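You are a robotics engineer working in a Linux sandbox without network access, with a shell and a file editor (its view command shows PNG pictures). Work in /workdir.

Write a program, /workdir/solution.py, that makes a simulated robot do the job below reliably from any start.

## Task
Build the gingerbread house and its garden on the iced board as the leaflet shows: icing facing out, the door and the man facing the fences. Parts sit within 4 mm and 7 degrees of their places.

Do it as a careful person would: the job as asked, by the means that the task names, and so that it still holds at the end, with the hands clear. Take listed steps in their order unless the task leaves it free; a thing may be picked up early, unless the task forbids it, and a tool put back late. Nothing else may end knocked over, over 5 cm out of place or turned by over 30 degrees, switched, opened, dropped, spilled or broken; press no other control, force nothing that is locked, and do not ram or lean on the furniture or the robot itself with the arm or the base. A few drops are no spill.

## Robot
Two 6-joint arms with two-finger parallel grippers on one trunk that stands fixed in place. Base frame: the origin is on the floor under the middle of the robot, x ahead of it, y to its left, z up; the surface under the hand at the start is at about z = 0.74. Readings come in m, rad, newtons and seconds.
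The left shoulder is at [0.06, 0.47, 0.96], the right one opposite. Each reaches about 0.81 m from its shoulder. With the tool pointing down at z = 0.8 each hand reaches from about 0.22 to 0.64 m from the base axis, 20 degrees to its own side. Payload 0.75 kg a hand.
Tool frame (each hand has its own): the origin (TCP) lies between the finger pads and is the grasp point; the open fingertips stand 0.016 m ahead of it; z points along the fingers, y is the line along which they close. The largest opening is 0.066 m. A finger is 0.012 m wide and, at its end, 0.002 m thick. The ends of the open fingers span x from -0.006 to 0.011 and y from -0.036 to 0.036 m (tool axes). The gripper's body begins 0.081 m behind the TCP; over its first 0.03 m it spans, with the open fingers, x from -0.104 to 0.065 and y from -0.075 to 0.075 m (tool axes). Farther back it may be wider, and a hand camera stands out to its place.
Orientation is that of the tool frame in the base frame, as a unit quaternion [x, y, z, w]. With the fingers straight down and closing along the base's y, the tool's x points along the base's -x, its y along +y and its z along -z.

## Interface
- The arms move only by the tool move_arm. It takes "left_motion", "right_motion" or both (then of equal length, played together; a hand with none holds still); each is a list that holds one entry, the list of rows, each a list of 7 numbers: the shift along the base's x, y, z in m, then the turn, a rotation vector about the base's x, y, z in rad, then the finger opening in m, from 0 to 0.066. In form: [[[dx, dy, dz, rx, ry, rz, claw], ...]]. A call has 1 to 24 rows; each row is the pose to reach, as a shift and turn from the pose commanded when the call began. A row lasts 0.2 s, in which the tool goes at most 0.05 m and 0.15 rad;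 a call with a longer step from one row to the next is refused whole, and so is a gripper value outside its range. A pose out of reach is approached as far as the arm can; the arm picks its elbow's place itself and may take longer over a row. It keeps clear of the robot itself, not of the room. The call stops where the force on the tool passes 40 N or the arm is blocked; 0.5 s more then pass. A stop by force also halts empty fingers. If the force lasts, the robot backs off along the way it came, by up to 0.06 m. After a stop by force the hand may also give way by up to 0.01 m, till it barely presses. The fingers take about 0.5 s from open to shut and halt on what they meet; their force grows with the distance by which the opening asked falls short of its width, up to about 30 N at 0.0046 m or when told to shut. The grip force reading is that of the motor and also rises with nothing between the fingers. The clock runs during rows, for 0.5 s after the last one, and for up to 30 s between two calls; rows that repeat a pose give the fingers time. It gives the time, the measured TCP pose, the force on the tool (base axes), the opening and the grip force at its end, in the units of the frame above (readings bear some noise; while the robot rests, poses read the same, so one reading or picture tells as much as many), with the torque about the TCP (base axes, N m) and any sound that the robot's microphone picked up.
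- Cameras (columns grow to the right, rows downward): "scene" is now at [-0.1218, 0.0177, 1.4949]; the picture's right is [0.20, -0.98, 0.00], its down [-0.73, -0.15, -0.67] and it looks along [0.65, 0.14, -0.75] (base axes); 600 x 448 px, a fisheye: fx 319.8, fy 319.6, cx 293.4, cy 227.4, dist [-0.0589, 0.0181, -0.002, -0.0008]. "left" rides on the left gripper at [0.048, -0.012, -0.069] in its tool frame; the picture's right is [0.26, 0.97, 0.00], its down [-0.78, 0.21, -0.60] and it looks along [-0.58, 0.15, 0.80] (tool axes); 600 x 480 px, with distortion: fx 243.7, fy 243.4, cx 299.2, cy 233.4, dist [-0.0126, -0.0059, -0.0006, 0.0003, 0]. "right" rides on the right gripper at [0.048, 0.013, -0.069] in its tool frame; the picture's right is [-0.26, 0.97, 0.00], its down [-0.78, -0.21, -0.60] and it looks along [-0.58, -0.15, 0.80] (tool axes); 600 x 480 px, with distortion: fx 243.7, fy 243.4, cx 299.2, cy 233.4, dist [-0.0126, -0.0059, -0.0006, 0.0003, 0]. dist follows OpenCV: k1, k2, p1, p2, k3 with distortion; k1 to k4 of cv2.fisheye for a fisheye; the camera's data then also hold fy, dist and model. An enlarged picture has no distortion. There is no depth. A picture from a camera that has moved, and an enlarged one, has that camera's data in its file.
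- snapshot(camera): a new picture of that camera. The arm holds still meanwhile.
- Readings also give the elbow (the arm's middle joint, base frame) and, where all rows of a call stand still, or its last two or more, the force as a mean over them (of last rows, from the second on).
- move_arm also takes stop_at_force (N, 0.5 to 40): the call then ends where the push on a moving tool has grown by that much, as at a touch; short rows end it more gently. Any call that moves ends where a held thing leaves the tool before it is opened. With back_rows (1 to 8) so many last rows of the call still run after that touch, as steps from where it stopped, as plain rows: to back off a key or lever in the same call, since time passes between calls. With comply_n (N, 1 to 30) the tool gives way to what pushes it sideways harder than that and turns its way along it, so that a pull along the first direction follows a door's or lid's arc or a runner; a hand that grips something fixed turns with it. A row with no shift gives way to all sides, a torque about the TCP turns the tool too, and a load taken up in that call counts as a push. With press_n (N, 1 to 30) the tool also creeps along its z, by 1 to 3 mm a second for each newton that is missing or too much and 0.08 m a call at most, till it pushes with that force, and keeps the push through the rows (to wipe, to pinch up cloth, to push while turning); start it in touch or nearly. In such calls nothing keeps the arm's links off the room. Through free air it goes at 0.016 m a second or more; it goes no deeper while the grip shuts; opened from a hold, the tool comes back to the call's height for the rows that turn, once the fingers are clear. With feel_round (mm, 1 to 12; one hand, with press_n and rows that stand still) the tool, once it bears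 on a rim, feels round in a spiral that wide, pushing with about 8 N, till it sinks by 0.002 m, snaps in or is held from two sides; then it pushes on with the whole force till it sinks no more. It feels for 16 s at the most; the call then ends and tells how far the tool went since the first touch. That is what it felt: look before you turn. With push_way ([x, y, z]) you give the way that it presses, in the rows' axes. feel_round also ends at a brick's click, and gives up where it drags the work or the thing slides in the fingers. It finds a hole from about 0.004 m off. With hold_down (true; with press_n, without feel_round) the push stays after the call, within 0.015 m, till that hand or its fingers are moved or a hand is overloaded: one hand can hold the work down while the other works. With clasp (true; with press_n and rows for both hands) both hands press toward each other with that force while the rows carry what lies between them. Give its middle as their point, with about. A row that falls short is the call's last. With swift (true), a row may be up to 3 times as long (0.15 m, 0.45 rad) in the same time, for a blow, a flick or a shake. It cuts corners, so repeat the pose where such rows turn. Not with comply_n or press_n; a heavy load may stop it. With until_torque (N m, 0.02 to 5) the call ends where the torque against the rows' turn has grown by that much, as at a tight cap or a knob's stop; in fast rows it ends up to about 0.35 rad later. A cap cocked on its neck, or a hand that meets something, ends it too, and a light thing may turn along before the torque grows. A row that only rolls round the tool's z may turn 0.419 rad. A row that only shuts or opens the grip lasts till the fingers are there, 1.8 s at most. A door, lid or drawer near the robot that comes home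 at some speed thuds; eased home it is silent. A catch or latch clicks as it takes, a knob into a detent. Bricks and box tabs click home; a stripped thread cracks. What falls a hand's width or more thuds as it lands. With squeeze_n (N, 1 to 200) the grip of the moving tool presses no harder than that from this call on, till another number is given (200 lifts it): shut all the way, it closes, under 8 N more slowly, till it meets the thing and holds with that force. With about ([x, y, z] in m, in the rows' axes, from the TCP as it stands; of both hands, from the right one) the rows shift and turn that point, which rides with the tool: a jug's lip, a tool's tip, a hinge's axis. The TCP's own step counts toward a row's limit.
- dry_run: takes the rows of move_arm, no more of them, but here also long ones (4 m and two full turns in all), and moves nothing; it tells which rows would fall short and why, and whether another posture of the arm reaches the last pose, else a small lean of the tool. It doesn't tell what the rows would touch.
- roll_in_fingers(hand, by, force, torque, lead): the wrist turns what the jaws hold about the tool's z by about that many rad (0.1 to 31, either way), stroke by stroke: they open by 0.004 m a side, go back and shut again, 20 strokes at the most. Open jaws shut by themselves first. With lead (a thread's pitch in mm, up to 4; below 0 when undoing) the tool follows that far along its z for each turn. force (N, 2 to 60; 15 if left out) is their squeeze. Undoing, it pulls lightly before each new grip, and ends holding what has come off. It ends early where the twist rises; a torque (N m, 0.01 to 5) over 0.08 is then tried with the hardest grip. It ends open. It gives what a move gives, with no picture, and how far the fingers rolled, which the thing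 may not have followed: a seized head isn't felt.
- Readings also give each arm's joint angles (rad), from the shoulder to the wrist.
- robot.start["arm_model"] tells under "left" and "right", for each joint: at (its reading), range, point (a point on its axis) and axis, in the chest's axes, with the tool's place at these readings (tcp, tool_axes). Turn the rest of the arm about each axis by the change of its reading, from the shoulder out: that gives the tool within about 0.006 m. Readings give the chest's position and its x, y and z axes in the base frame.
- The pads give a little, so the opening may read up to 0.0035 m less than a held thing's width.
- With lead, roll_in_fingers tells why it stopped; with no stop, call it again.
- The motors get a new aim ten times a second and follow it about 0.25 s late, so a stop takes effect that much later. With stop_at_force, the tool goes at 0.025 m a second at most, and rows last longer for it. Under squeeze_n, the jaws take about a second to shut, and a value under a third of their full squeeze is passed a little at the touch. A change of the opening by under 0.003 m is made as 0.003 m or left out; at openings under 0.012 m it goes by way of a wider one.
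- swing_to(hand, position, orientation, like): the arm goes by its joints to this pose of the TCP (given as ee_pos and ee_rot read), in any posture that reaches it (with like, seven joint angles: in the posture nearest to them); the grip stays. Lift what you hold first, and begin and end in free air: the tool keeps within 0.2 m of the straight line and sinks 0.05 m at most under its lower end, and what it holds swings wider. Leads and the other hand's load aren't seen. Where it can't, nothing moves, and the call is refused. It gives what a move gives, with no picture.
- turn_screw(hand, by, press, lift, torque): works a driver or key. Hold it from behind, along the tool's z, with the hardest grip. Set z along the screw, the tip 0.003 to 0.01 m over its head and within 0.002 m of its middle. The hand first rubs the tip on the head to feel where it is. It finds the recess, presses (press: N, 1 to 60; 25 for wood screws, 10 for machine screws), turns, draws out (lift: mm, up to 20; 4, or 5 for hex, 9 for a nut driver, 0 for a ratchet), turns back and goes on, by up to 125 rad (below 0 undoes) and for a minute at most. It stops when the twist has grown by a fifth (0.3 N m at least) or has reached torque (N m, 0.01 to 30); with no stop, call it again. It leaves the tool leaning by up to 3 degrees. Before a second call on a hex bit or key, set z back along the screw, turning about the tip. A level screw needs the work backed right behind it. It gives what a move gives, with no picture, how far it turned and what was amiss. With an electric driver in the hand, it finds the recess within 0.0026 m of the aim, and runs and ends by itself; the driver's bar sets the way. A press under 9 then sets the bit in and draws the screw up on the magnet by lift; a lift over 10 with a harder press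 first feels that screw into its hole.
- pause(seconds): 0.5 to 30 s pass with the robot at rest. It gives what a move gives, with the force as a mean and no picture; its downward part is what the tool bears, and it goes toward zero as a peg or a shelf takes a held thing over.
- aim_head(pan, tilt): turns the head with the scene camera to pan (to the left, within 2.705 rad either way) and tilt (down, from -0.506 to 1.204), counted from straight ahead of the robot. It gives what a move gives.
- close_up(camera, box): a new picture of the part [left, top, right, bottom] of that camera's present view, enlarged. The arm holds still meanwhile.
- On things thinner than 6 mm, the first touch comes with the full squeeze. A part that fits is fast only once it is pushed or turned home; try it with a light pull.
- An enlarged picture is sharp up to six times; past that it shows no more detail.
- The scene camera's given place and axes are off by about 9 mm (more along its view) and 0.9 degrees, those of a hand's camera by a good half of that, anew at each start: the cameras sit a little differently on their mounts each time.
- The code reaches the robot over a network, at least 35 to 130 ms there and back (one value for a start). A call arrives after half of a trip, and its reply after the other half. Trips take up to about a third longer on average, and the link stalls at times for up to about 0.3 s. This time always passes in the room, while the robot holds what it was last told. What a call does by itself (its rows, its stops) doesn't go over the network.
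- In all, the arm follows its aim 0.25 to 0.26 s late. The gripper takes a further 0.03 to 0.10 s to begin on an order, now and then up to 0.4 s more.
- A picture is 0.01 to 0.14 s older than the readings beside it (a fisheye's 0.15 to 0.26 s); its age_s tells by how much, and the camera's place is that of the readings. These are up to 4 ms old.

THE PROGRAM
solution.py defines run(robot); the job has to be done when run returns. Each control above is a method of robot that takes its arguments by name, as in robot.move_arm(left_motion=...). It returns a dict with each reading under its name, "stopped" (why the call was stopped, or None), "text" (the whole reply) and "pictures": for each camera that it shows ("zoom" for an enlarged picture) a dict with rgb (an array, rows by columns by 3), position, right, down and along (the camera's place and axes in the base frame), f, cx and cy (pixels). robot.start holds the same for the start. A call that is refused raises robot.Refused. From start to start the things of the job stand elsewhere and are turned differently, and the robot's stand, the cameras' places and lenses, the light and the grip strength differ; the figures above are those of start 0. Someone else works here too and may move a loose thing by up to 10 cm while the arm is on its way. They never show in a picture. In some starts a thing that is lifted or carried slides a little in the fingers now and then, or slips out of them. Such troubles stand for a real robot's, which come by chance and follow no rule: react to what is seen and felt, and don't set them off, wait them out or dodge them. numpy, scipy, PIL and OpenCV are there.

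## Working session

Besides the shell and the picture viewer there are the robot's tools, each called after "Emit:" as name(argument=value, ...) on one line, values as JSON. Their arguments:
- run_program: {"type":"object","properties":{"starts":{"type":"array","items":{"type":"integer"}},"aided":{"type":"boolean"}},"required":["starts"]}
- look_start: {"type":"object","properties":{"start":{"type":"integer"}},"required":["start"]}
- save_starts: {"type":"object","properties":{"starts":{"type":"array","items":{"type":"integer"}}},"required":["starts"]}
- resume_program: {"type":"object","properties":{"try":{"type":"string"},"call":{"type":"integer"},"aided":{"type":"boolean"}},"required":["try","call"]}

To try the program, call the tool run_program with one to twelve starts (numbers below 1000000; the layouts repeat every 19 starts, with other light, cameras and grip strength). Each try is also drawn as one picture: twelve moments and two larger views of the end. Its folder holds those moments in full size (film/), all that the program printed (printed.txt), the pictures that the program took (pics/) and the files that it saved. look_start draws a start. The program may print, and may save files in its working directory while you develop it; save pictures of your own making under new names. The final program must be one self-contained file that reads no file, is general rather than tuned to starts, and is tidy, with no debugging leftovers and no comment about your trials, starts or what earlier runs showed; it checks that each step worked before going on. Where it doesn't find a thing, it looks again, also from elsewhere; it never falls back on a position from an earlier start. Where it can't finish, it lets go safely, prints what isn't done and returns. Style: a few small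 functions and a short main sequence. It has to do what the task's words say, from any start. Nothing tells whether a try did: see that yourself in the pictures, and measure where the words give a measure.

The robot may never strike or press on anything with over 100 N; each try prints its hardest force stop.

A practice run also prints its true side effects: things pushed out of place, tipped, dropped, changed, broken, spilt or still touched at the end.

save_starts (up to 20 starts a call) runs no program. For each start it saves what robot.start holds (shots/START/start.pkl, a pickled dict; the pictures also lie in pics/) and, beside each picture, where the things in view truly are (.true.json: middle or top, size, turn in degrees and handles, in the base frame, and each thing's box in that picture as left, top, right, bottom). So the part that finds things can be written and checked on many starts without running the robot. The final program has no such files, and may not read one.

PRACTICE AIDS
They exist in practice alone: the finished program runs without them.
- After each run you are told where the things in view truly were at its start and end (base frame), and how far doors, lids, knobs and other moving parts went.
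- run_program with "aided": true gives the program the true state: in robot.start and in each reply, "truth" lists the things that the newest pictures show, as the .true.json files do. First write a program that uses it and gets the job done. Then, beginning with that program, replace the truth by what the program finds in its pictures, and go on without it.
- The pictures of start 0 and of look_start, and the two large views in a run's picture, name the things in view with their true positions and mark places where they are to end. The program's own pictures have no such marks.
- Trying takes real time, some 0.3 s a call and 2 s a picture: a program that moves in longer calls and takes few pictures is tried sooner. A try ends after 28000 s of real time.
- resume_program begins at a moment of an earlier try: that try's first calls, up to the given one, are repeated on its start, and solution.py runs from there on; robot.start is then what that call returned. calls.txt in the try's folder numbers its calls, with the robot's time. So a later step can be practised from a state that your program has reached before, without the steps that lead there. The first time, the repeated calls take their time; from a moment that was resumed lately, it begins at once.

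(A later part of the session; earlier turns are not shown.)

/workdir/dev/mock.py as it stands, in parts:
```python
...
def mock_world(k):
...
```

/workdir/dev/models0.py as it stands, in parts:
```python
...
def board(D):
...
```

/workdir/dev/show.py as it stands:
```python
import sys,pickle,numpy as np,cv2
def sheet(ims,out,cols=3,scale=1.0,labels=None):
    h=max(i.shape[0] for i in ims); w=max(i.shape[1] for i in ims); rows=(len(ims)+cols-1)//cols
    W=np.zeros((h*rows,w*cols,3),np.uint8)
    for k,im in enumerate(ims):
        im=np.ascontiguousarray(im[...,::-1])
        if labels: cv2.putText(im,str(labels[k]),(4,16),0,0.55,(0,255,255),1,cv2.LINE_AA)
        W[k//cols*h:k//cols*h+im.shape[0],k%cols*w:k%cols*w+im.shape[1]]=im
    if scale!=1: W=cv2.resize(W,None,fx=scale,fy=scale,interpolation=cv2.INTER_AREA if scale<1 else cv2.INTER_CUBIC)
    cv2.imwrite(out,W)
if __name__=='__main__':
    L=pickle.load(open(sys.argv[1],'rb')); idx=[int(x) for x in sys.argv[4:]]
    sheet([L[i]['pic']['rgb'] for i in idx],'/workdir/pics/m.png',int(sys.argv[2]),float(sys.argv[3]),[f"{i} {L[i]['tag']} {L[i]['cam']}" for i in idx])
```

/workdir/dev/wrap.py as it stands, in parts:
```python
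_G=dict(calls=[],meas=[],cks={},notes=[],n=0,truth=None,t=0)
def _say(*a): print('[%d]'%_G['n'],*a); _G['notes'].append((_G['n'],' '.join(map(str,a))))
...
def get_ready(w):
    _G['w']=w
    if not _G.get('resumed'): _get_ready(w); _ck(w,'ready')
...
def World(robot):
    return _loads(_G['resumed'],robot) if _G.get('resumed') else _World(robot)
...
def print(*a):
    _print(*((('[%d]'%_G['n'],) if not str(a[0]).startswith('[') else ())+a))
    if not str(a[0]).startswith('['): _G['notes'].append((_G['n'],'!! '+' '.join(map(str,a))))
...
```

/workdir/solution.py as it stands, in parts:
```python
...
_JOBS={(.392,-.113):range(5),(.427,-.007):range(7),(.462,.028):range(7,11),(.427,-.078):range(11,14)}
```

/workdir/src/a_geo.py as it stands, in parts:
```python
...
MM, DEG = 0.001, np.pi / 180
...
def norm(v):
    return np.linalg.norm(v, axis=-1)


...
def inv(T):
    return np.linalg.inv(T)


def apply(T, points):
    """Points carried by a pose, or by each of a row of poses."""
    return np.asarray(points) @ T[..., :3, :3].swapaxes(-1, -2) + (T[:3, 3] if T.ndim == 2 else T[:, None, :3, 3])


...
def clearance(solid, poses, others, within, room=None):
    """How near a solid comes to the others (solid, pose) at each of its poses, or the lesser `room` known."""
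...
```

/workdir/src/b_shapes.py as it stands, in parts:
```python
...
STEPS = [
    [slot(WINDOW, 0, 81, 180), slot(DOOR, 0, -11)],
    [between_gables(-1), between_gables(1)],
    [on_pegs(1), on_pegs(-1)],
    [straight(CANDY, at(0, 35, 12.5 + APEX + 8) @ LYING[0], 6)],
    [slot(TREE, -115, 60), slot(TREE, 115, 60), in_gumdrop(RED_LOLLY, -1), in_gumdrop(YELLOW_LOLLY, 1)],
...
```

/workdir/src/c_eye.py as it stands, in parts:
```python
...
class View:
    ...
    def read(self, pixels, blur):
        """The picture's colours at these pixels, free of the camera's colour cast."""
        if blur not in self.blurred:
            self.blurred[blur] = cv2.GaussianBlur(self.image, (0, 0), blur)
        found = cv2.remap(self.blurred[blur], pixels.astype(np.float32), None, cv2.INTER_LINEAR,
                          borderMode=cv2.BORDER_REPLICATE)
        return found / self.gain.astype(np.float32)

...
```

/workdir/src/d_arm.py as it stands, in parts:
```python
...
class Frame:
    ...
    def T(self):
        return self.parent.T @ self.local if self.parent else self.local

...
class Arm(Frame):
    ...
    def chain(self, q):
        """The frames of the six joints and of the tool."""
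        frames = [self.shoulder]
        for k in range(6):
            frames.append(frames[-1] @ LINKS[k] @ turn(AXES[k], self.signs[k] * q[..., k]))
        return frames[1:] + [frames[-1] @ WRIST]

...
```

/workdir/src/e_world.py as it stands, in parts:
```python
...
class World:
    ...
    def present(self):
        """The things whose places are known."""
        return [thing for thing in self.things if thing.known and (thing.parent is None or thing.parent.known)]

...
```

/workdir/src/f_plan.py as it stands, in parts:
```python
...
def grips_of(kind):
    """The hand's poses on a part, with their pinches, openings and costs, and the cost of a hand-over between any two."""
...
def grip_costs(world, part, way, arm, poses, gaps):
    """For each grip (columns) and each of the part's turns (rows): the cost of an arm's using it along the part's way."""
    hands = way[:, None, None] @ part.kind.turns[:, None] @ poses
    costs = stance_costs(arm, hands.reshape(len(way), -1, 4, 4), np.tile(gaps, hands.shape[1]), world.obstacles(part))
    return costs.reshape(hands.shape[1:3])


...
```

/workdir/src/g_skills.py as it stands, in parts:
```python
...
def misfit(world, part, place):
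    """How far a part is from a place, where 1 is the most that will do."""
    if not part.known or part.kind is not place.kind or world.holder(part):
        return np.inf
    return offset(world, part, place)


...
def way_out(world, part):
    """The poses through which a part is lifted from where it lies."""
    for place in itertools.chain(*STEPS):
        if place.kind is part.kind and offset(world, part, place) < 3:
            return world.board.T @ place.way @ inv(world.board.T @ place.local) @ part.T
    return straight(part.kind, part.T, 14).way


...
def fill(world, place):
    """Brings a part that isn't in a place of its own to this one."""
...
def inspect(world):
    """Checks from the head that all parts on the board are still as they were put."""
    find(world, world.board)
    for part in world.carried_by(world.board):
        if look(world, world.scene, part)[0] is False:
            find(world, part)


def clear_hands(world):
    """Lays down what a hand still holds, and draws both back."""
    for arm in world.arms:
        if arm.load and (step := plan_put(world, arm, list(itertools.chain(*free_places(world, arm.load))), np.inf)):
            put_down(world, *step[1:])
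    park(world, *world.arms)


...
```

```bash
cd /workdir && for f in build keep wrap x4 mock ana; do echo "=== $f"; cat dev/$f.py; done; cat /tmp/ed.py
```

```text
=== build
import glob,sys
src=''.join(open(f).read() for f in sorted(glob.glob('/workdir/src/?_*.py')))
extra=''.join('\n\n'+open('/workdir/dev/'+f).read() for f in sys.argv[1:] if f.endswith('.py'))
extra+=''.join('\n'+f for f in sys.argv[1:] if not f.endswith('.py'))+'\n'
open('/workdir/solution.py','w').write(src+(extra if sys.argv[1:] else ''))
print(len(src.splitlines()),'lines')
=== keep
import pickle, time, traceback, io, zlib, base64
_KINDS={k.name:k for k in (BOARD,LEAFLET,DOOR,WINDOW,SIDE,TREE,MAN,FENCE,ROOF,CANDY,RED_LOLLY,YELLOW_LOLLY,*STANDS)}
_REG={**{('K',n):k for n,k in _KINDS.items()},**{('L',n):k.look for n,k in _KINDS.items()},**{('C',n):k.core for n,k in _KINDS.items()},
      ('S','G'):GROUND,('S','T'):TRUNK,('S','F'):FOREARM,('S','U'):UPPER_ARM}
_IDS={id(v):k for k,v in _REG.items()}
_CLS={c.__name__:c for c in (World,Frame,Arm,Belief,Solid,View,Pinch,Place,Match)}
class _P(pickle.Pickler):
    def persistent_id(s,o):
        if type(o).__name__=='_Robot': return ('R',)
        if isinstance(o,type) and _CLS.get(o.__name__) is o: return ('T',o.__name__)
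        if isinstance(o,np.ndarray) and o.ndim==3 and o.shape[2]==3 and o.size>100000: return ('I',o.shape)
        return _IDS.get(id(o))
    def reducer_override(s,o):
        if _CLS.get(type(o).__name__) is type(o):
            if isinstance(o,tuple): return tuple.__new__,(type(o),tuple(o))
            return object.__new__,(type(o),),o.__dict__
        return NotImplemented
def _dumps(o):
    b=io.BytesIO(); _P(b).dump(o); return zlib.compress(b.getvalue(),1)
def _loads(b,robot=None):
    class U(pickle.Unpickler):
        def persistent_load(s,k):
            return robot if k[0]=='R' else _CLS[k[1]] if k[0]=='T' else np.zeros(k[1],np.uint8) if k[0]=='I' else _REG[k]
    return U(io.BytesIO(zlib.decompress(b))).load()
=== wrap
_G=dict(calls=[],meas=[],cks={},notes=[],n=0,truth=None,t=0)
def _say(*a): print('[%d]'%_G['n'],*a); _G['notes'].append((_G['n'],' '.join(map(str,a))))
class _Robot:
    def __init__(s,r): s.r=r; s.start=r.start; s.Refused=r.Refused
    def __getattr__(s,name):
        def call(**kw):
            _G['n']+=1
            try: o=getattr(s.r,name)(**kw)
            except s.Refused as e: _G['calls'].append((_G['n'],name,kw,dict(refused=str(e)))); raise
            _G['truth']=o.get('truth',_G['truth']); _G['t']=o.get('time',_G['t'])
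            _G['calls'].append((_G['n'],name,kw,{k:({c:{a:b for a,b in p.items() if a!='rgb'} for c,p in v.items()} if k=='pictures' else v) for k,v in o.items()}))
            return o
        return call
def _name(t): return t.kind.name if t.kind else 'fingers'
_picture=World.picture
def _pic(w,*a,**k):
    v=_picture(w,*a,**k); v.n=_G['n']; return v
World.picture=_pic
_measure=measure
def measure(w,view,thing,*a,**k):
    before=_dumps((w,view.__class__,{x:y for x,y in view.__dict__.items() if x not in('blurred','solids')},thing,a,k)) if _G.get('full',1) else None
    _G['fits']=[]; t0=time.process_time(); T0=thing.T.copy()
    r=_measure(w,view,thing,*a,**k)
    _G['meas'].append(dict(n=view.n,name=_name(thing),cam=view.camera.name,r=r,fits=list(_G['fits']),before=before,T0=T0,T=thing.T.copy(),camT=view.camera.T.copy(),
        board=w.board.T.copy(),truth=_G['truth'],cpu=time.process_time()-t0,held=bool(w.holder(thing))))
    return r
_fit=fit
def fit(*a,**k):
    m=_fit(*a,**k); _G.setdefault('fits',[]).append((m.share,m.count,m.twist)); return m
def _ck(w,tag): _G['cks'][_G['n']]=(tag,_dumps(w))
_plan=plan
def plan(w,part,place):
    _ck(w,'plan '+part.kind.name); step=_plan(w,part,place)
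    if _G.get('verbose',1): _G['notes'].append((_G['n'],'%s %s %s'%(step[0].__name__,step[1].name,part.kind.name)))
    return step
_get_ready=get_ready
def get_ready(w):
    _G['w']=w
    if not _G.get('resumed'): _get_ready(w); _ck(w,'ready')
_World=World
_run=run
def _main(robot): _run(robot)
def _resume(run_dir,n):
    _G.update(resumed=pickle.load(open(f'/workdir/runs/{run_dir}/log.pkl','rb'))['cks'][n][1],n=n) if isinstance(run_dir,str) else _G.update(resumed=base64.b64decode(run_dir),n=n)
def World(robot):
    return _loads(_G['resumed'],robot) if _G.get('resumed') else _World(robot)
_print=print
def print(*a):
    _print(*((('[%d]'%_G['n'],) if not str(a[0]).startswith('[') else ())+a))
    if not str(a[0]).startswith('['): _G['notes'].append((_G['n'],'!! '+' '.join(map(str,a))))
def run(robot):
    t0=time.time(); np.set_printoptions(precision=2,suppress=True,linewidth=200)
    _G['start']={k:v for k,v in robot.start.items() if k!='pictures'}
    try: _main(_Robot(robot))
    except BaseException: _print(traceback.format_exc()[-1500:])
    w=_G.pop('w',None)
    if w: _ck(w,'end')
    _print('calls %d sim %.0f s real %.0f s cpu %.0f s'%(_G['n'],_G['t'],time.time()-t0,time.process_time()))
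    pickle.dump(_G,open('log.pkl','wb'))
=== x4
class _Skip(BaseException): pass
_recover=recover
def recover(w,part):
    _G['tr']=_G.get('tr',0)+1
    if _G['tr']>_G.get('maxtr',3): raise _Skip()
    return _recover(w,part)
def _main(robot):
    w=World(robot); get_ready(w); P=list(itertools.chain(*STEPS))
    key=min(_JOBS,key=lambda k:norm(np.array(k)-w.board.T[:2,3])); fails=0
    for i in _JOBS[key]:
        _G['tr']=0
        try: fill(w,P[i]); _say('DONE',i,P[i].kind.name,'%.2f'%min(misfit(w,p,P[i]) for p in w.things),'t=%.0f'%_G['t'])
        except (_Skip,Trouble) as e:
            _say('SKIP',i,P[i].kind.name,e); fails+=1
            if i<7 or fails>1: return
            clear_hands(w)
    inspect(w); _say('misfits',[round(min(misfit(w,p,P[i]) for p in w.things),2) for i in _JOBS[key]])
=== mock
exec(open('/workdir/dev/lib.py').read())
def layouts():
    L={}
    for line in open('/workdir/lay.txt'):
        if line.startswith('START'): cur=L.setdefault(int(line.split()[1]),[]); continue
        m=re.match(r'\s+([a-z ]+?)\s+(\[.*?\]) (\[.*?\]) (\S+) (\S+) ',line)
        cur.append((m[1],np.array(eval(m[2])),float(m[4]),float(m[5])))
    return L
LAY=layouts()
class R:
    class Refused(Exception): pass
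def mock_world(k):
    r=R(); r.start=pickle.load(open(f'/workdir/shots/{k}/start.pkl','rb'))
    w=World(r); w.scene.put(None,at(-120,0,1490),0)
    for s in w.stands: s.known=False
    roofs=[t for t in w.loose if t.kind is ROOF]
    for name,c,yaw,tilt in LAY[k]:
        flat=pose([*c[:2],TABLE])@at(yaw=yaw)
        if name=='iced board':
            w.board.put(None,flat,0); w.leaflet.put(None,flat@at(0,220),0)
            w.table=Solid([(box(c[0]/MM-200,c[0]/MM+520,c[1]/MM-650,c[1]/MM+650,715,740),CLOTH)])
        if name=='wall stand': w.stands[0].put(None,flat,0)
        if name=='gingerbread door gable' and not w.stands[0].known: w.stands[0].put(None,flat@at(0,-35),0)
        if name=='gingerbread man' and not w.stands[1].known: w.stands[1].put(None,flat,0)
        if name=='trimmings stand': w.stands[1].put(None,flat,0)
        if name=='candy stick': w.stands[2].put(None,flat,0)
        if name=='gingerbread roof': roofs.pop().put(None,flat,0)
        if 'lollipop' in name:
            t=next(t for t in w.loose if t.kind.name==name)
            t.put(None,pose(c)@at(yaw=yaw)@turn(0,tilt*DEG)@pose(-t.kind.core.centre),0)
    for a in w.arms: a.q=a.home.copy(); a.correct(0)
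    return w
ROWS=[0]
def _drive(self,path,wait,touching=False):
    ROWS[0]+=len(path)+wait+2.5
    self.q=np.array(path[-1]); self.correct(0)
def _grip(self,gap):
    ROWS[0]+=7; self.claw=gap; self.gap=gap if gap else self._w
Arm.drive=_drive; Arm.grip=_grip
LOOKS=[0]
def look(w,c,*a,**k): LOOKS[0]+=1; return [True]*len(a)
def find(w,t):
    if not t.known: raise SystemExit
    park(w,*w.arms)
    if t.parent is None and not t.kind.steady and not peer_at(w,middle_of(t)): print('NOPEER',end=' ')
_take=take
def take(w,arm,part,G,grip):
    arm._w=grips_of(part.kind).pinches[grip].width; arm.gap=grips_of(part.kind).gaps[grip]
    return _take(w,arm,part,G,grip)
_plan=plan
def describe(step):
    f,arm,part=step[:3]; s=f'{f.__name__[:4]}:{arm.name[0]}'
    if f.__name__ in('pick_up','hand_over'):
        p=grips_of(part.kind).pinches[step[-1]]; G=step[-2]; s+=f'({p.point[0]:.0f},{p.point[2]:.0f},w{p.width:.0f})'
    else: s+=('%.0f'%(np.arccos(step[3].lean[2,2])/DEG) if any(step[3].local is p.local for p in itertools.chain(*STEPS)) else 'YARD' if step[3].local is YARD.local else 'TABLE')+f'(z{(w.board.T@step[3].local@step[4]@inv(part.local))[2,2]:.1f})'
    return s
def plan(w,part,place):
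    t=time.time(); step=_plan(w,part,place); print(describe(step)+(f'[{time.time()-t:.0f}s]' if time.time()-t>3 else ''),end=' ',flush=True); return step
_route=route
def route(w,arm,goal):
    t=time.time()
    try: r=_route(w,arm,goal)
    except Trouble:
        obs=w.obstacles(arm.load,arms=[w.other(arm)]); print('ROUTEFAIL',arm.q,goal,room_of(arm,np.array([arm.q,goal]),arm.gap if arm.load else max(arm.gap,arm.claw),obs,0.03,arm.load)/MM,w.other(arm).q); raise SystemExit
    if time.time()-t>1.5 or len(r)>3: print('{route %d %.0fs}'%(len(r),time.time()-t),end=' ')
    return r
if __name__=='__main__':
  for k in map(int,sys.argv[1:]):
    w=mock_world(k); t0=time.time(); ROWS[0]=LOOKS[0]=0
    print('== layout',k,'unknown:',[t.kind.name for t in w.things if not t.known])
    for place in itertools.chain(*STEPS):
        if not any(t.known and t.kind is place.kind and all(misfit(w,t,o)>1 for o in itertools.chain(*STEPS)) for t in w.things): continue
        print(place.kind.name[:6].upper(),end=' ')
        try: fill(w,place)
        except Trouble as e: print('FAILED',e); break
    print('  time %.0f s, sim %.0f s, looks %d'%(time.time()-t0,ROWS[0]*0.2,LOOKS[0]))
=== ana
exec(open('/workdir/dev/lib.py').read()); exec(open('/workdir/dev/keep.py').read())
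def rundir(r):
    if os.path.isdir('/workdir/runs/'+r): return '/workdir/runs/'+r
    a,b=r.split(':'); return '/workdir/runs/%03d_start%s'%(int(a),b)
def load(r):
    G=pickle.load(open(rundir(r)+'/log.pkl','rb')); G['dir']=rundir(r); return G
def image(G,n):
    if 'files' not in G:
        fs=sorted((f for f in glob.glob(G['dir']+'/pics/*.png') if not os.path.basename(f).startswith('000')),key=lambda f:int(os.path.basename(f).split('_')[0]))
        ns=[c[0] for c in G['calls'] if c[3].get('pictures')]
        if len(ns)!=len(fs): print('picture count',len(ns),len(fs))
        G['files']=dict(zip(ns[::-1],fs[::-1]))
    return cv2.imread(G['files'][n])[...,::-1]
def restore(G,m):
    w,cls,d,thing,a,k=_loads(m['before']); v=object.__new__(View); v.__dict__.update(d); v.blurred={}
    v.image=image(G,m['n']).astype(np.float32); w.stage(v); return w,v,thing,a,k
def overlay(v,things,im=None,reach=3):
    im=np.ascontiguousarray(v.image.astype(np.uint8)) if im is None else im
    for t in things:
        o=Outline(v,t,t.T,700)
        if len(o.points)==0: continue
        off,wt=o.edges(reach); ok=((np.abs(off)<1.3)&(wt>0.15)).any(1)
        for p,k in zip(o.pixels,ok): cv2.circle(im,(int(p[0]*16),int(p[1]*16)),14,(0,255,0) if k else (255,0,255),-1,cv2.LINE_AA,4)
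    return im
def line(i,m):
    c=_KINDS[m['name']].core.centre if m['name'] in _KINDS else np.zeros(3)
    d=apply(inv(m['T0'])@m['T'],c)-c
    return '%d:n%d %s %s%s %s %s'%(i,m['n'],m['cam'][0],m['name'][:9],'*' if m['held'] else '',{True:'+',False:'NO',None:'none'}[m['r']],
        ' '.join('%.2f/%d'%f[:2] for f in m['fits']))+(' d%.1f,%.1f'%(norm(d)/MM,norm(twist_of(inv(m['T0'])@m['T'])[3:])/DEG) if m['r'] else '')
if __name__=='__main__':
    G=load(sys.argv[1]); cmd=sys.argv[2]
    if cmd=='ls':
        lo,hi=(int(sys.argv[3]),int(sys.argv[4])) if len(sys.argv)>3 else (0,1e9)
        items=[(m['n'],0,line(i,m)) for i,m in enumerate(G['meas'])]+[(n,1,'\n#%d %s\n'%(n,t)) for n,t in G['notes']]
        print(re.sub(r'( \| )?\n( \| )?\n?','\n',' | '.join(t for n,_,t in sorted(items,key=lambda x:x[:2]) if lo<=n<=hi)))
    if cmd=='see':
        ims=[];lab=[]
        for i in sys.argv[5:]:
            m=G['meas'][int(i.rstrip('br'))]; w,v,t,a,k=restore(G,m)
            if i[-1] not in 'br':
                r=measure(w,v,t,*a,**k); w.stage(v)
            ims.append(overlay(v,[t]) if i[-1]!='r' else v.image.astype(np.uint8)); lab.append(line(int(i.rstrip('br')),m))
        sheet(ims,'/workdir/pics/m.png',int(sys.argv[3]),float(sys.argv[4]),lab)
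class Replay:
    class Refused(Exception): pass
    class End(BaseException): pass
    def __init__(s,G,n=0):
        s.G=G; s.i=next((i for i,c in enumerate(G['calls']) if c[0]>n),0); s.n=n
        s.start=dict(G['start'],pictures={c:dict({k:np.array(v) if isinstance(v,list) else v for k,v in json.load(open(G['dir']+f'/pics/000_{c}.json')).items()},rgb=cv2.imread(G['dir']+f'/pics/000_{c}.png')[...,::-1]) for c in('scene','left','right') if os.path.exists(G['dir']+f'/pics/000_{c}.png')})
    def __getattr__(s,name):
        def call(**kw):
            if s.i>=len(s.G['calls']) or s.G['calls'][s.i][1]!=name: raise Replay.End(name)
            s.n,_,s.kw,o=s.G['calls'][s.i]; s.i+=1
            if 'refused' in o: raise s.Refused(o['refused'])
            o=dict(o); o['pictures']={c:dict(p,rgb=image(s.G,s.n)) for c,p in o['pictures'].items()}; return o
        return call
TRUE={'door gable':'gingerbread door gable','window gable':'gingerbread window gable','side wall':'gingerbread side wall','roof':'gingerbread roof','man':'gingerbread man','tree':'biscuit tree','fence':'wafer fence'}
def truth_of(m,T):
    if m['name'] not in _KINDS: return None
    k=_KINDS[m['name']]; c=apply(T,k.core.centre); ts=[t for t in m['truth'] or () if t['name']==TRUE.get(m['name'],m['name'])]
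    return min(ts,key=lambda t:norm(t['centre']-c)) if ts else None
def board_error(G):
    ms=[m for m in G['meas'] if m['name']=='iced board' and m['r'] and truth_of(m,m['T'])]
    return lambda n:(lambda m:m['T'][:3,3]-np.r_[truth_of(m,m['T'])['centre'][:2],TABLE])(min(ms,key=lambda m:abs(m['n']-n)))
if __name__=='__main__' and cmd=='tr':
    be=board_error(G); lo,hi=int(sys.argv[3]),int(sys.argv[4])
    for i,m in enumerate(G['meas']):
        if lo<=m['n']<=hi and (sys.argv[5] in m['name']) and (t:=truth_of(m,m['T'])):
            c=_KINDS[m['name']].core.centre; f=lambda T:'%s y%.0f t%.0f'%(((apply(T,c)-t['centre']-be(m['n']))/MM).round(1),np.degrees(np.arctan2(T[1,0],T[0,0])),np.degrees(np.arccos(T[2,2])))
            print(line(i,m),'| before',f(m['T0']),'| after',f(m['T']),'| true',t['yaw'],t['tilt'])
import re
def sub(f,a,b,n=1):
    p='/workdir/src/'+f; s=open(p).read(); assert s.count(a)>=1,(f,a); assert n==0 or s.count(a)==n,(f,a,s.count(a)); open(p,'w').write(s.replace(a,b))
def cut(f,a,b,new):
    p='/workdir/src/'+f; s=open(p).read(); i=s.index(a); j=s.index(b,i) if b else len(s); open(p,'w').write(s[:i]+new+s[j:])
```

```bash
cd /workdir && cat dev/lib.py && (timeout 550 python dev/mock.py 0 1 2 3 5 6 7 8 10 > /tmp/m1.txt 2>&1 & timeout 550 python dev/mock.py 11 12 13 14 15 16 17 18 > /tmp/m2.txt 2>&1; wait); cat /tmp/m1.txt /tmp/m2.txt | sed -e 's/pick:/p/g; s/put_:/u/g; s/hand:/H/g' | cut -c1-900
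```

```text
import glob,sys,time,pickle,re,json,os
for _f in sorted(glob.glob('/workdir/src/?_*.py')): exec(compile(open(_f).read(),_f,'exec'))
sys.path.insert(0,'/workdir/dev')
from show import sheet
np.set_printoptions(precision=2,suppress=True,linewidth=170)
== layout 0 unknown: []
WINDOW pl(0,104,w8) Hl(-42,28,w8) ur0(z-0.7) DOOR G pl(0,104,w8) ul0(z-0.5) SIDE W pl(10,56,w8) ul16(z-1.0) SIDE W pl(-31,55,w8) Hl(21,56,w8) ur0(z-1.0) {route 4 0s} ROOF pl(0,20,w22) ulYARD(z-0.7) {route 4 1s} pr(0,20,w22) ur0(z-0.9) {route 4 0s} ROOF pl(0,20,w22) ul0(z-0.7) CANDY  pr(0,22,w13) ur0(z-1.0) TREE pr(0,64,w8) Hr(-10,25,w8) ul0(z-0.7) TREE pr(0,47,w8) ur0(z-0.9) RED LO no grip gets the red lollipop to its place
no grip gets the red lollipop to its place
no grip gets the red lollipop to its place
no grip gets the red lollipop to its place
no grip gets the red lollipop to its place
no grip gets the red lollipop to its place
no grip gets the red lollipop to its place
no grip gets the red lollipop to its place
no grip gets the red lollipop to its place
no grip gets the red lollipop to its place
no grip gets the red lollipop to its place
no grip gets the red lollipop to its place
no grip gets the red lollipop to its place
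no grip gets the red lollipop to its place
no grip gets the red lollipop to its place
no grip gets the red lollipop to its place
FAILED the red lollipop doesn't get to its place
  time 66 s, sim 596 s, looks 120
== layout 1 unknown: []
WINDOW pl(26,78,w8) Hl(-26,78,w8) ur0(z-0.5) DOOR G pl(0,78,w8) ul0(z-0.7) SIDE W pl(-10,56,w8) ul11(z-0.9) SIDE W pl(-31,55,w8) Hl(10,56,w8) ur6(z-1.0) ROOF pl(0,20,w22) ulYARD(z-0.9) pr(0,20,w22) ur0(z-0.9) {route 4 0s} ROOF pl(0,20,w22) ul0(z-0.9) CANDY  pr(0,0,w13) ur0(z-0.9) TREE pr(0,64,w8) Hr(-10,25,w8) ul0(z-0.7) TREE pr(0,47,w8) ur0(z-0.9) RED LO pr(0,63,w24) ur0(z-0.5) YELLOW pr(0,63,w24) ur0(z-0.5) MAN pr(0,58,w21) ur0(z-1.0) FENCE pr(-7,27,w8) ur0(z-1.0) FENCE pr(-7,27,w8) ur0(z-1.0)   time 12 s, sim 595 s, looks 170
== layout 2 unknown: []
WINDOW pl(-42,54,w8) Hl(0,78,w8) ur0(z-1.0) DOOR G pl(0,104,w8) ul0(z-0.5) SIDE W pr(-21,56,w8) ur16(z-0.7) SIDE W pr(-21,56,w8) ur11(z-0.9) {route 4 1s} ROOF pl(0,20,w22) Hl(36,4,w8) ur0(z-0.6) ROOF pl(0,20,w22) ul0(z-0.5) CANDY  pr(0,0,w13) ur0(z-1.0) TREE pr(0,64,w8) ur0(z-1.0) TREE pr(0,47,w8) ur0(z-1.0) RED LO pr(0,63,w24) ur0(z-0.5) YELLOW pr(0,63,w24) ur0(z-0.5) MAN pr(0,58,w21) ur0(z-1.0) FENCE pr(-7,27,w8) ur0(z-1.0) FENCE pr(-7,27,w8) ur0(z-1.0)   time 11 s, sim 546 s, looks 154
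== layout 3 unknown: []
WINDOW pl(0,78,w8) Hl(-26,78,w8) ur0(z-0.3) DOOR G pl(0,78,w8) ul0(z-0.7) SIDE W pl(-10,56,w8) ul11(z-0.9) SIDE W pl(-31,55,w8) Hl(21,56,w8) ur0(z-1.0) ROOF pl(0,20,w22) ulYARD(z-0.9) {route 4 0s} pr(0,20,w22) ur0(z-0.9) {route 4 0s} ROOF pl(0,20,w22) ul0(z-0.9) CANDY  pr(0,22,w13) ur0(z-1.0) TREE pr(0,64,w8) Hr(-10,25,w8) ul0(z-0.7) TREE pr(0,47,w8) ur0(z-0.9) RED LO pr(0,38,w4) Hr(0,63,w24) ul0(z-0.7) YELLOW pr(0,22,w4) Hr(0,63,w24) ul0(z-0.5) MAN pr(0,58,w21) ur0(z-1.0) FENCE pr(-7,27,w8) ur0(z-1.0) FENCE pr(-7,27,w8) ur0(z-1.0)   time 14 s, sim 663 s, looks 182
== layout 5 unknown: []
WINDOW pl(0,78,w8) Hl(-26,78,w8) ur0(z-0.3) DOOR G pl(0,78,w8) ul0(z-0.7) SIDE W pl(-10,56,w8) ul0(z-1.0) SIDE W pl(-31,55,w8) Hl(21,56,w8) ur11(z-1.0) ROOF pl(0,20,w22) Hl(-24,4,w8) Hr(0,20,w22) ul0(z-0.8) ROOF pl(0,20,w22) ul0(z-0.9) CANDY  pr(0,0,w13) ur0(z-0.7) TREE pr(0,64,w8) Hr(-10,25,w8) ul0(z-0.7) TREE pr(0,47,w8) ur0(z-0.9) RED LO pr(0,38,w4) Hr(0,63,w24) ul0(z-1.0) YELLOW pr(0,38,w4) ur0(z-0.5) MAN pr(0,58,w21) ur0(z-0.7) FENCE pr(0,21,w56) ur0(z-0.9) FENCE pr(-7,27,w8) ur0(z-1.0)   time 14 s, sim 658 s, looks 178
== layout 6 unknown: []
WINDOW pl(42,54,w8) ul4(z-1.0) DOOR G pl(0,78,w8) ul0(z-0.7) SIDE W pl(-10,56,w8) ul0(z-1.0) SIDE W pl(31,55,w8) Hl(0,50,w8) ur11(z-1.0) ROOF pl(0,20,w22) ulYARD(z-1.0) pr(0,20,w22) ur0(z-0.8) ROOF pl(0,20,w22) ul0(z-0.9) CANDY  pr(0,0,w13) ur0(z-0.7) TREE pr(0,64,w8) Hr(-10,25,w8) ul0(z-0.7) TREE pr(0,47,w8) ur0(z-0.9) RED LO pr(0,38,w4) ur0(z-0.5) YELLOW pr(0,63,w24) ur0(z-0.7) MAN pr(0,58,w21) ur0(z-0.7) FENCE pr(0,21,w56) ur0(z-0.9) FENCE pr(7,27,w8) ur0(z-1.0)   time 13 s, sim 586 s, looks 164
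== layout 7 unknown: []
WINDOW pl(0,104,w8) Hl(-42,28,w8) ur0(z-0.7) DOOR G pl(0,78,w8) ul0(z-0.7) SIDE W pl(-10,56,w8) ul11(z-0.9) SIDE W pl(-31,55,w8) Hl(21,56,w8) ur11(z-1.0) ROOF pl(0,20,w22) ulYARD(z-0.9) pr(0,20,w22) ur0(z-0.8) {route 4 0s} ROOF pl(0,20,w22) ul0(z-0.1) CANDY  pr(0,0,w13) ur0(z-0.7) TREE pr(0,64,w8) Hr(-10,25,w8) ul0(z-0.7) TREE pr(0,47,w8) ur0(z-0.9) RED LO pr(0,63,w24) ur0(z-0.3) YELLOW pr(0,38,w4) ur0(z-0.3) MAN pr(0,58,w21) ur0(z-1.0) FENCE pr(0,21,w56) ur0(z-1.0) FENCE pr(-7,27,w8) ur0(z-1.0)   time 13 s, sim 604 s, looks 170
== layout 8 unknown: []
WINDOW pl(0,78,w8) ul0(z-1.0) DOOR G pl(0,78,w8) ul0(z-1.0) SIDE W pl(0,50,w8) ul0(z-1.0) SIDE W pl(31,55,w8) Hl(10,56,w8) ur0(z-1.0) ROOF pl(0,20,w22) ulYARD(z-1.0) pr(0,20,w22) ur0(z-1.0) {route 4 0s} ROOF pl(0,20,w22) ul0(z-0.7) CANDY  pr(0,0,w13) ur0(z-0.9) TREE pr(0,64,w8) Hr(-10,25,w8) ul0(z-0.7) TREE pr(0,47,w8) ur0(z-0.9) RED LO pr(0,38,w4) Hr(0,63,w24) ul0(z-0.9) YELLOW no grip gets the yellow lollipop to its place
no grip gets the yellow lollipop to its place
no grip gets the yellow lollipop to its place
no grip gets the yellow lollipop to its place
no grip gets the yellow lollipop to its place
no grip gets the yellow lollipop to its place
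no grip gets the yellow lollipop to its place
no grip gets the yellow lollipop to its place
no grip gets the yellow lollipop to its place
no grip gets the yellow lollipop to its place
no grip gets the yellow lollipop to its place
no grip gets the yellow lollipop to its place
no grip gets the yellow lollipop to its place
no grip gets the yellow lollipop to its place
no grip gets the yellow lollipop to its place
no grip gets the yellow lollipop to its place
FAILED the yellow lollipop doesn't get to its place
  time 65 s, sim 631 s, looks 130
== layout 10 unknown: []
WINDOW pl(-42,28,w8) Hl(0,104,w8) ur0(z-1.0) DOOR G pl(0,104,w8) ul0(z-0.5) SIDE W pl(-10,56,w8) ul16(z-0.9) SIDE W pl(-31,55,w8) Hl(10,56,w8) ur0(z-1.0) {route 4 0s} ROOF pl(0,20,w22) ulYARD(z-0.9) pr(0,20,w22) ur0(z-0.6) ROOF pl(0,20,w22) ul0(z-0.8) CANDY  pr(0,0,w13) ur0(z-1.0) TREE pr(0,64,w8) Hr(-10,25,w8) ul0(z-0.7) TREE pr(0,47,w8) ur0(z-1.0) RED LO pr(0,38,w4) ur0(z-0.5) YELLOW pr(0,63,w24) ur0(z-0.3) MAN pr(0,58,w21) ur0(z-1.0) FENCE pr(-7,27,w8) ur0(z-1.0) FENCE pr(-7,27,w8) ur0(z-1.0)   time 13 s, sim 597 s, looks 170
== layout 11 unknown: []
WINDOW pl(26,78,w8) Hl(-26,78,w8) ur0(z-0.5) DOOR G pl(0,78,w8) ul0(z-0.7) SIDE W pl(-10,56,w8) ul0(z-1.0) SIDE W pl(31,55,w8) Hl(-10,56,w8) ur16(z-1.0) ROOF pl(0,20,w22) ulYARD(z-1.0) pr(0,20,w22) ur0(z-0.8) ROOF pl(0,20,w22) ul0(z-0.9) CANDY  pr(0,0,w13) ur0(z-0.7) TREE pr(0,64,w8) Hr(-10,25,w8) ul0(z-0.7) TREE pr(0,47,w8) ur0(z-0.9) RED LO pr(0,63,w23) ur0(z-0.6) YELLOW pr(0,22,w4) Hr(0,63,w24) ul0(z-0.9) MAN pr(0,58,w21) ur0(z-1.0) FENCE pr(0,21,w56) ur0(z-0.9) FENCE pr(-7,27,w8) ur0(z-1.0)   time 16 s, sim 657 s, looks 176
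== layout 12 unknown: []
WINDOW pl(-42,54,w8) Hl(0,78,w8) ur0(z-1.0) DOOR G pl(0,78,w8) ul0(z-0.7) SIDE W pl(10,56,w8) ul11(z-1.0) SIDE W pr(-21,56,w8) ur11(z-0.9) {route 4 1s} ROOF pl(0,20,w22) ulYARD(z-0.9) pr(0,20,w22) ur0(z-0.8) ROOF pl(0,20,w22) ul0(z-0.8) CANDY  pr(0,0,w13) ur0(z-1.0) TREE pr(0,64,w8) ur0(z-1.0) TREE pr(0,47,w8) ur0(z-1.0) RED LO no grip gets the red lollipop to its place
no grip gets the red lollipop to its place
no grip gets the red lollipop to its place
no grip gets the red lollipop to its place
no grip gets the red lollipop to its place
no grip gets the red lollipop to its place
no grip gets the red lollipop to its place
no grip gets the red lollipop to its place
no grip gets the red lollipop to its place
no grip gets the red lollipop to its place
no grip gets the red lollipop to its place
no grip gets the red lollipop to its place
no grip gets the red lollipop to its place
no grip gets the red lollipop to its place
no grip gets the red lollipop to its place
no grip gets the red lollipop to its place
FAILED the red lollipop doesn't get to its place
  time 57 s, sim 532 s, looks 108
== layout 13 unknown: []
WINDOW pl(26,78,w8) Hl(-26,78,w8) ur0(z-0.5) DOOR G pl(0,78,w8) ul0(z-0.9) SIDE W pl(-10,56,w8) ul0(z-1.0) SIDE W pl(-31,55,w8) Hl(10,56,w8) ur6(z-1.0) ROOF pl(0,20,w22) ulYARD(z-1.0) pr(0,20,w22) ur0(z-0.9) {route 4 0s} ROOF pl(0,20,w22) ul0(z-0.9) CANDY  pr(0,0,w13) ur0(z-0.9) TREE pr(0,64,w8) Hr(-10,25,w8) ul0(z-0.7) TREE pr(0,47,w8) ur0(z-0.9) RED LO pr(0,63,w23) ur0(z-0.4) YELLOW pr(0,22,w4) Hr(0,63,w24) ul0(z-0.7) MAN pr(0,58,w21) ur0(z-1.0) FENCE pr(-7,27,w8) ur0(z-1.0) FENCE pr(-7,27,w8) ur0(z-1.0)   time 14 s, sim 632 s, looks 176
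== layout 14 unknown: []
WINDOW pl(-26,78,w8) Hl(0,104,w8) ur0(z-1.0) DOOR G pl(0,104,w8) ul0(z-0.5) SIDE W pl(10,56,w8) ul16(z-1.0) the left arm can't reach
SIDE W pl(-31,55,w8) Hl(10,56,w8) ur0(z-1.0) {route 4 0s} ROOF pl(0,20,w22) ulYARD(z-0.9) pr(0,20,w22) ur0(z-0.6) ROOF pl(0,20,w22) ul0(z-0.8) CANDY  pr(0,0,w13) ur0(z-1.0) TREE pr(0,64,w8) Hr(-10,25,w8) ul0(z-0.7) TREE pr(0,47,w8) ur0(z-1.0) RED LO no grip gets the red lollipop to its place
no grip gets the red lollipop to its place
no grip gets the red lollipop to its place
no grip gets the red lollipop to its place
no grip gets the red lollipop to its place
no grip gets the red lollipop to its place
no grip gets the red lollipop to its place
no grip gets the red lollipop to its place
no grip gets the red lollipop to its place
no grip gets the red lollipop to its place
no grip gets the red lollipop to its place
no grip gets the red lollipop to its place
no grip gets the red lollipop to its place
no grip gets the red lollipop to its place
no grip gets the red lollipop to its place
no grip gets the red lollipop to its place
FAILED the red lollipop doesn't get to its place
  time 80 s, sim 594 s, looks 119
== layout 15 unknown: []
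WINDOW pl(-26,78,w8) Hl(0,104,w8) ur0(z-1.0) DOOR G pl(0,78,w8) ul0(z-0.7) SIDE W pl(-10,56,w8) ul11(z-0.9) SIDE W pl(-31,55,w8) Hl(10,56,w8) ur0(z-1.0) ROOF pl(0,20,w22) ulYARD(z-0.9) {route 4 0s} pr(0,20,w22) ur0(z-0.7) ROOF pl(0,20,w22) ul0(z-0.9) CANDY  pr(0,0,w13) ur0(z-1.0) TREE pr(0,64,w8) Hr(-10,25,w8) ul0(z-0.7) TREE pr(0,47,w8) ur0(z-1.0) RED LO pr(0,63,w23) Hr(0,22,w4) Hl(0,63,w24) ur0(z-0.7) YELLOW pr(0,63,w24) ur0(z-0.5) MAN pr(0,58,w21) ur0(z-1.0) FENCE pr(-7,27,w8) ur0(z-1.0) FENCE pr(-7,27,w8) ur0(z-1.0)   time 14 s, sim 652 s, looks 182
== layout 16 unknown: []
WINDOW pl(0,78,w8) ul0(z-0.9) DOOR G pl(0,78,w8) ul0(z-1.0) SIDE W pl(0,50,w8) ul0(z-1.0) SIDE W pl(31,55,w8) Hl(10,56,w8) ur0(z-1.0) ROOF pl(0,20,w22) ulYARD(z-1.0) pr(0,20,w22) ur0(z-1.0) {route 4 0s} ROOF pl(0,20,w22) ul0(z-0.7) CANDY  pr(0,0,w13) ur0(z-0.9) TREE pr(0,64,w8) Hr(-10,25,w8) ul0(z-0.7) TREE pr(0,47,w8) ur0(z-0.9) RED LO pr(0,38,w4) Hr(0,63,w24) ul0(z-0.9) YELLOW pr(0,38,w4) Hr(0,63,w24) ul0(z-0.9) MAN pr(0,58,w21) ur0(z-0.7) FENCE pr(0,21,w56) ur0(z-1.0) FENCE pr(7,27,w8) ur0(z-1.0)   time 14 s, sim 657 s, looks 176
== layout 17 unknown: []
WINDOW pl(26,78,w8) Hl(-26,78,w8) ur0(z-0.5) DOOR G pl(0,78,w8) ul0(z-0.7) SIDE W pl(-10,56,w8) ul0(z-1.0) SIDE W pl(31,55,w8) Hl(-10,56,w8) ur16(z-1.0) ROOF pl(0,20,w22) ulYARD(z-1.0) pr(0,20,w22) ur0(z-0.8) ROOF pl(0,20,w22) ul0(z-0.7) CANDY  pr(0,0,w13) ur0(z-0.7) TREE pr(0,64,w8) Hr(-10,25,w8) ul0(z-0.7) TREE pr(0,47,w8) ur0(z-0.7) RED LO pr(0,38,w4) ur0(z-0.5) {route 3 2s} YELLOW pr(0,63,w24) ur0(z-0.3) MAN pr(0,58,w21) ur0(z-0.7) FENCE pr(0,21,w56) ur0(z-0.9) FENCE pr(-7,27,w8) ur0(z-1.0)   time 14 s, sim 632 s, looks 170
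== layout 18 unknown: []
WINDOW pl(0,78,w8) ul0(z-1.0) DOOR G pl(0,78,w8) ul0(z-1.0) SIDE W pl(0,50,w8) ul0(z-1.0) SIDE W pl(31,55,w8) Hl(10,56,w8) ur0(z-1.0) ROOF pl(0,20,w22) ulYARD(z-1.0) pr(0,20,w22) ur0(z-1.0) {route 4 0s} ROOF pl(0,20,w22) ul0(z-0.7) CANDY  pr(0,0,w13) ur0(z-0.9) TREE pr(0,64,w8) Hr(-10,25,w8) ul0(z-0.7) TREE pr(0,47,w8) ur0(z-0.9) RED LO pr(0,63,w23) ur0(z-0.6) YELLOW pr(0,38,w4) Hr(0,63,w24) ul0(z-0.9) MAN pr(0,58,w21) ur0(z-1.0) FENCE pr(0,21,w56) ur0(z-1.0) FENCE pr(7,27,w8) ur0(z-1.0)   time 13 s, sim 623 s, looks 170
```

```bash
cd /workdir && awk '/^START/{s=$2} /lollipop/{print s, $1, $3,$4,$5,$9,$10}' lay.txt | paste - - | column -t; grep -A22 'START 12' lay.txt | cut -c1-110
```

```text
START 12 [-0.171, 1.201] [0.3466, 0.0612, 0.9824] [0.4743, -0.3193, 0.9832] [-0.1473 -0.0104  1.4683] 319.8 [0
   biscuit tree               [0.482, -0.427, 0.793] [0.05, 0.008, 0.084] -90.0 0 [0.751, 0.835] {}
   biscuit tree               [0.482, -0.343, 0.793] [0.05, 0.008, 0.084] -90.0 0 [0.751, 0.835] {}
   candy stick                [0.426, -0.572, 0.758] [0.013, 0.013, 0.126] -116.0 90 [0.752, 0.765] {}
   gingerbread door gable     [0.448, 0.139, 0.812] [0.11, 0.01, 0.121] -88.0 0 [0.751, 0.872] {}
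   gingerbread man            [0.397, -0.385, 0.786] [0.046, 0.008, 0.069] -90.0 0 [0.751, 0.82] {}
   gingerbread roof           [0.353, 0.386, 0.754] [0.095, 0.132, 0.028] -47.0 0 [0.74, 0.768] {}
   gingerbread roof           [0.599, 0.341, 0.754] [0.095, 0.132, 0.028] -126.0 0 [0.74, 0.768] {}
   gingerbread side wall      [0.309, 0.133, 0.783] [0.082, 0.008, 0.063] -88.0 0 [0.751, 0.814] {}
   gingerbread side wall      [0.379, 0.136, 0.783] [0.082, 0.008, 0.063] -88.0 0 [0.751, 0.814] {}
   gingerbread window gable   [0.518, 0.142, 0.812] [0.11, 0.008, 0.121] -88.0 0 [0.751, 0.872] {}
   iced board                 [0.392, -0.113, 0.756] [0.3, 0.224, 0.032] -90.0 0 [0.74, 0.771] {}
   red lollipop               [0.518, -0.166, 0.748] [0.024, 0.024, 0.075] -175.0 81 [0.729, 0.768] {}
   wafer fence                [0.312, -0.427, 0.772] [0.056, 0.008, 0.042] -90.0 0 [0.751, 0.793] {}
   wafer fence                [0.312, -0.343, 0.772] [0.056, 0.008, 0.042] -90.0 0 [0.751, 0.793] {}
   wall stand                 [0.414, 0.138, 0.751] [0.132, 0.25, 0.023] -88.0 0 [0.74, 0.762] {}
   yellow lollipop            [0.519, -0.367, 0.753] [0.024, 0.024, 0.075] -137.0 92 [0.735, 0.772] {}
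START 13 [0.379, 1.201] [0.3279, 0.1313, 1.0161] [0.331, -0.1219, 1.0017] [-0.1507  0.0224  1.4682] 319.8 [-0.
   biscuit tree               [0.545, -0.342, 0.793] [0.05, 0.008, 0.084] -98.0 0 [0.751, 0.835] {}
   biscuit tree               [0.556, -0.258, 0.793] [0.05, 0.008, 0.084] -98.0 0 [0.751, 0.835] {}
   candy stick                [0.34, -0.431, 0.758] [0.013, 0.013, 0.126] -115.0 90 [0.752, 0.765] {}
   gingerbread door gable     [0.47, 0.229, 0.812] [0.11, 0.01, 0.121] -91.0 0 [0.751, 0.872] {}
   gingerbread man            [0.466, -0.289, 0.786] [0.046, 0.008, 0.069] -98.0 0 [0.751, 0.82] {}bash: column: command not found
```

```bash
cd /workdir && cat > dev/t17.py <<'E'
exec(open('/workdir/dev/mock.py').read().split("if __name__")[0])
for k in map(int,sys.argv[1:]):
    w=mock_world(k); b=w.board.T
    print('L',k,end=' ')
    for t in w.loose[2:]:
        if not t.known: continue
        head=apply(inv(b)@t.T,[0,0,.0634])/MM; tip=apply(inv(b)@t.T,[0,0,0])/MM
        gaps=[(o.kind.name[:6],round(float(clearance(t.kind.core,t.T[None],[(o.kind.core,o.T)],.05)[0]/MM))) for o in w.present() if o is not t]
        g=grips_of(t.kind); n=[int(np.isfinite(grip_costs(w,t,way_out(w,t),a,g.poses,g.gaps)).sum()) for a in w.arms]
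        print('|',t.kind.name[:3],'head',head.round(),'tip',tip.round(),'z%.0f'%(apply(t.T,[0,0,.0634])[2]/MM-740),[x for x in gaps if x[1]<35],n,end=' ')
    print()
E
timeout 500 python dev/t17.py $(seq 0 18)
```

```text
L 0 | red head [355. 324.  12.] tip [328. 268.   2.] z12 [] [0, 0] | yel head [394.  22.  12.] tip [428. -31.   2.] z12 [('trimmi', 2), ('candy ', 16), ('candy ', 22)] [0, 60] 
L 1 | red head [298. 149.  12.] tip [237. 136.   2.] z12 [('trimmi', 22)] [0, 18] | yel head [391. 112.  12.] tip [452. 102.   2.] z12 [('trimmi', 17)] [0, 122] 
L 2 | red head [ 546. -105.   12.] tip [ 487. -127.    2.] z12 [('candy ', 31)] [0, 148] | yel head [513. 138.  12.] tip [455. 162.   2.] z12 [] [0, 136] 
L 3 | red head [435. 246.  12.] tip [374. 229.   2.] z12 [] [0, 20] | yel head [420. -52.  12.] tip [434. -13.  60.] z12 [('trimmi', 33), ('candy ', 18)] [0, 620] 
L 4 | red head [183. -48.  13.] tip [ 209. -104.   26.] z13 [('iced b', 21), ('trimmi', -7), ('fence', 14)] [10, 152] | yel head [285. -92.  12.] tip [ 326. -100.   60.] z12 [('trimmi', 5), ('fence', 26)] [0, 462] 
L 5 | red head [  43. -109.   12.] tip [  92. -148.    2.] z12 [('iced b', -7)] [14, 14] | yel head [408. -89.  12.] tip [ 369. -138.   23.] z12 [('trimmi', 21), ('candy ', -9), ('candy ', 0)] [0, 172] 
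L 6 | red head [348.  89.  12.] tip [409.  72.  14.] z12 [('trimmi', -5), ('tree', 8), ('candy ', 30)] [0, 114] | yel head [ 434. -154.   12.] tip [ 375. -132.    2.] z12 [('trimmi', 30)] [0, 128] 
L 7 | red head [ 225. -142.   12.] tip [ 165. -159.    2.] z12 [] [0, 168] | yel head [427.  20.  13.] tip [463. -31.  28.] z13 [('trimmi', 30), ('candy ', -9), ('candy ', -9)] [0, 200] 
L 8 | red head [114. 145.  12.] tip [ 58. 115.  12.] z12 [('iced b', 3)] [0, 70] | yel head [ 175. -181.   12.] tip [ 238. -181.    2.] z12 [] [0, 0] 
L 9 | red head [374. -80.  12.] tip [ 326. -121.   17.] z12 [('trimmi', 2), ('candy ', 6), ('fence', 25), ('candy ', 13)] [0, 136] | yel head [179. -76.  12.] tip [174. -13.   2.] z12 [('iced b', 17), ('trimmi', -1), ('fence', 21)] [0, 42] 
L 10 | red head [ 123. -131.   12.] tip [ 186. -133.    2.] z12 [('iced b', 7)] [0, 44] | yel head [621.  38.  12.] tip [562.  16.   2.] z12 [] [0, 138] 
L 11 | red head [146. 201.  12.] tip [ 83. 208.   2.] z12 [('leafle', 10)] [0, 0] | yel head [373. 193.  12.] tip [422. 152.  12.] z12 [] [0, 116] 
L 12 | red head [ 27. 124.  12.] tip [ 90. 129.   2.] z12 [('iced b', 0)] [0, 18] | yel head [235. 109.  12.] tip [281. 152.  14.] z12 [('trimmi', -5), ('tree', 4)] [0, 50] 
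L 13 | red head [383. 183.  12.] tip [429. 139.   2.] z12 [('trimmi', 31)] [0, 64] | yel head [162. 183.  12.] tip [214. 147.  14.] z12 [('leafle', 27), ('trimmi', 2), ('tree', 22)] [0, 46] 
L 14 | red head [240. 333.  12.] tip [220. 274.   2.] z12 [] [0, 0] | yel head [571. 193.  12.] tip [513. 171.   2.] z12 [] [0, 50] 
L 15 | red head [448. 314.  12.] tip [390. 290.   2.] z12 [] [0, 8] | yel head [630. -35.  12.] tip [574. -64.  12.] z12 [] [0, 334] 
L 16 | red head [161. 206.  12.] tip [219. 181.   2.] z12 [('leafle', 5)] [0, 18] | yel head [379. 335.  12.] tip [352. 279.   2.] z12 [] [0, 18] 
L 17 | red head [ 365. -113.   12.] tip [ 324. -161.   19.] z12 [('trimmi', 0), ('candy ', 20), ('fence', 19), ('candy ', 22)] [0, 66] | yel head [404.   5.  13.] tip [341.   3.  21.] z13 [('trimmi', 0), ('candy ', 14), ('man', 33), ('candy ', 24)] [0, 38] 
L 18 | red head [380. -86.  12.] tip [ 418. -136.    2.] z12 [('trimmi', 2), ('fence', 21)] [0, 48] | yel head [459. 253.  12.] tip [449. 192.   2.] z12 [('candy ', 32)] [0, 86] 
```

```bash
cd /workdir && cat > /tmp/keys.py <<'E'
exec(open('/workdir/dev/mock.py').read().split("if __name__")[0])
K={}
for k in range(19):
    w=mock_world(k); K[k]=[round(float(v),3) for t in (w.board,*w.stands[:2]) for v in t.T[:2,3]]
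open('/workdir/dev/x4.py','w').write('_KEYS='+repr(K)+'''
class _Skip(BaseException): pass
_print2=print
def print(*a):
    _print2(*a)
    if not str(a[0]).startswith('['):
        _G['tr']=_G.get('tr',0)+1
        if _G['tr']>_G.get('maxtr',3): raise _Skip()
def _main(robot):
    w=World(robot); get_ready(w); P=list(itertools.chain(*STEPS))
    key=min(_KEYS,key=lambda k:norm(np.array(_KEYS[k])-np.concatenate([t.T[:2,3] for t in (w.board,*w.stands[:2])]))); fails=0
    _say('layout',key,'unknown',[t.kind.name for t in w.things if not t.known])
    for i in _JOBS[key]:
        _G['tr']=0
        try: fill(w,P[i]); _say('DONE',i,'%.2f'%min(misfit(w,p,P[i]) for p in w.things),'t=%.0f'%_G['t'])
        except (_Skip,Trouble) as e:
            _say('SKIP',i,P[i].kind.name,e); fails+=1; _G['tr']=0
            if i<7 or fails>1: return
            clear_hands(w)
    _G['tr']=0; inspect(w); _say('misfits',[round(float(min(misfit(w,p,P[i]) for p in w.things)),2) for i in _JOBS[key]])
''')
E
timeout 100 python /tmp/keys.py && python dev/build.py keep.py wrap.py x4.py "_JOBS={13:range(4),4:(9,10,11,12),0:(9,10,7),14:(9,10,8),8:(9,10,13),12:(9,10),11:(9,10),5:(9,10)}" && timeout 100 python -c "import solution"
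```

```text
1804 lines
```

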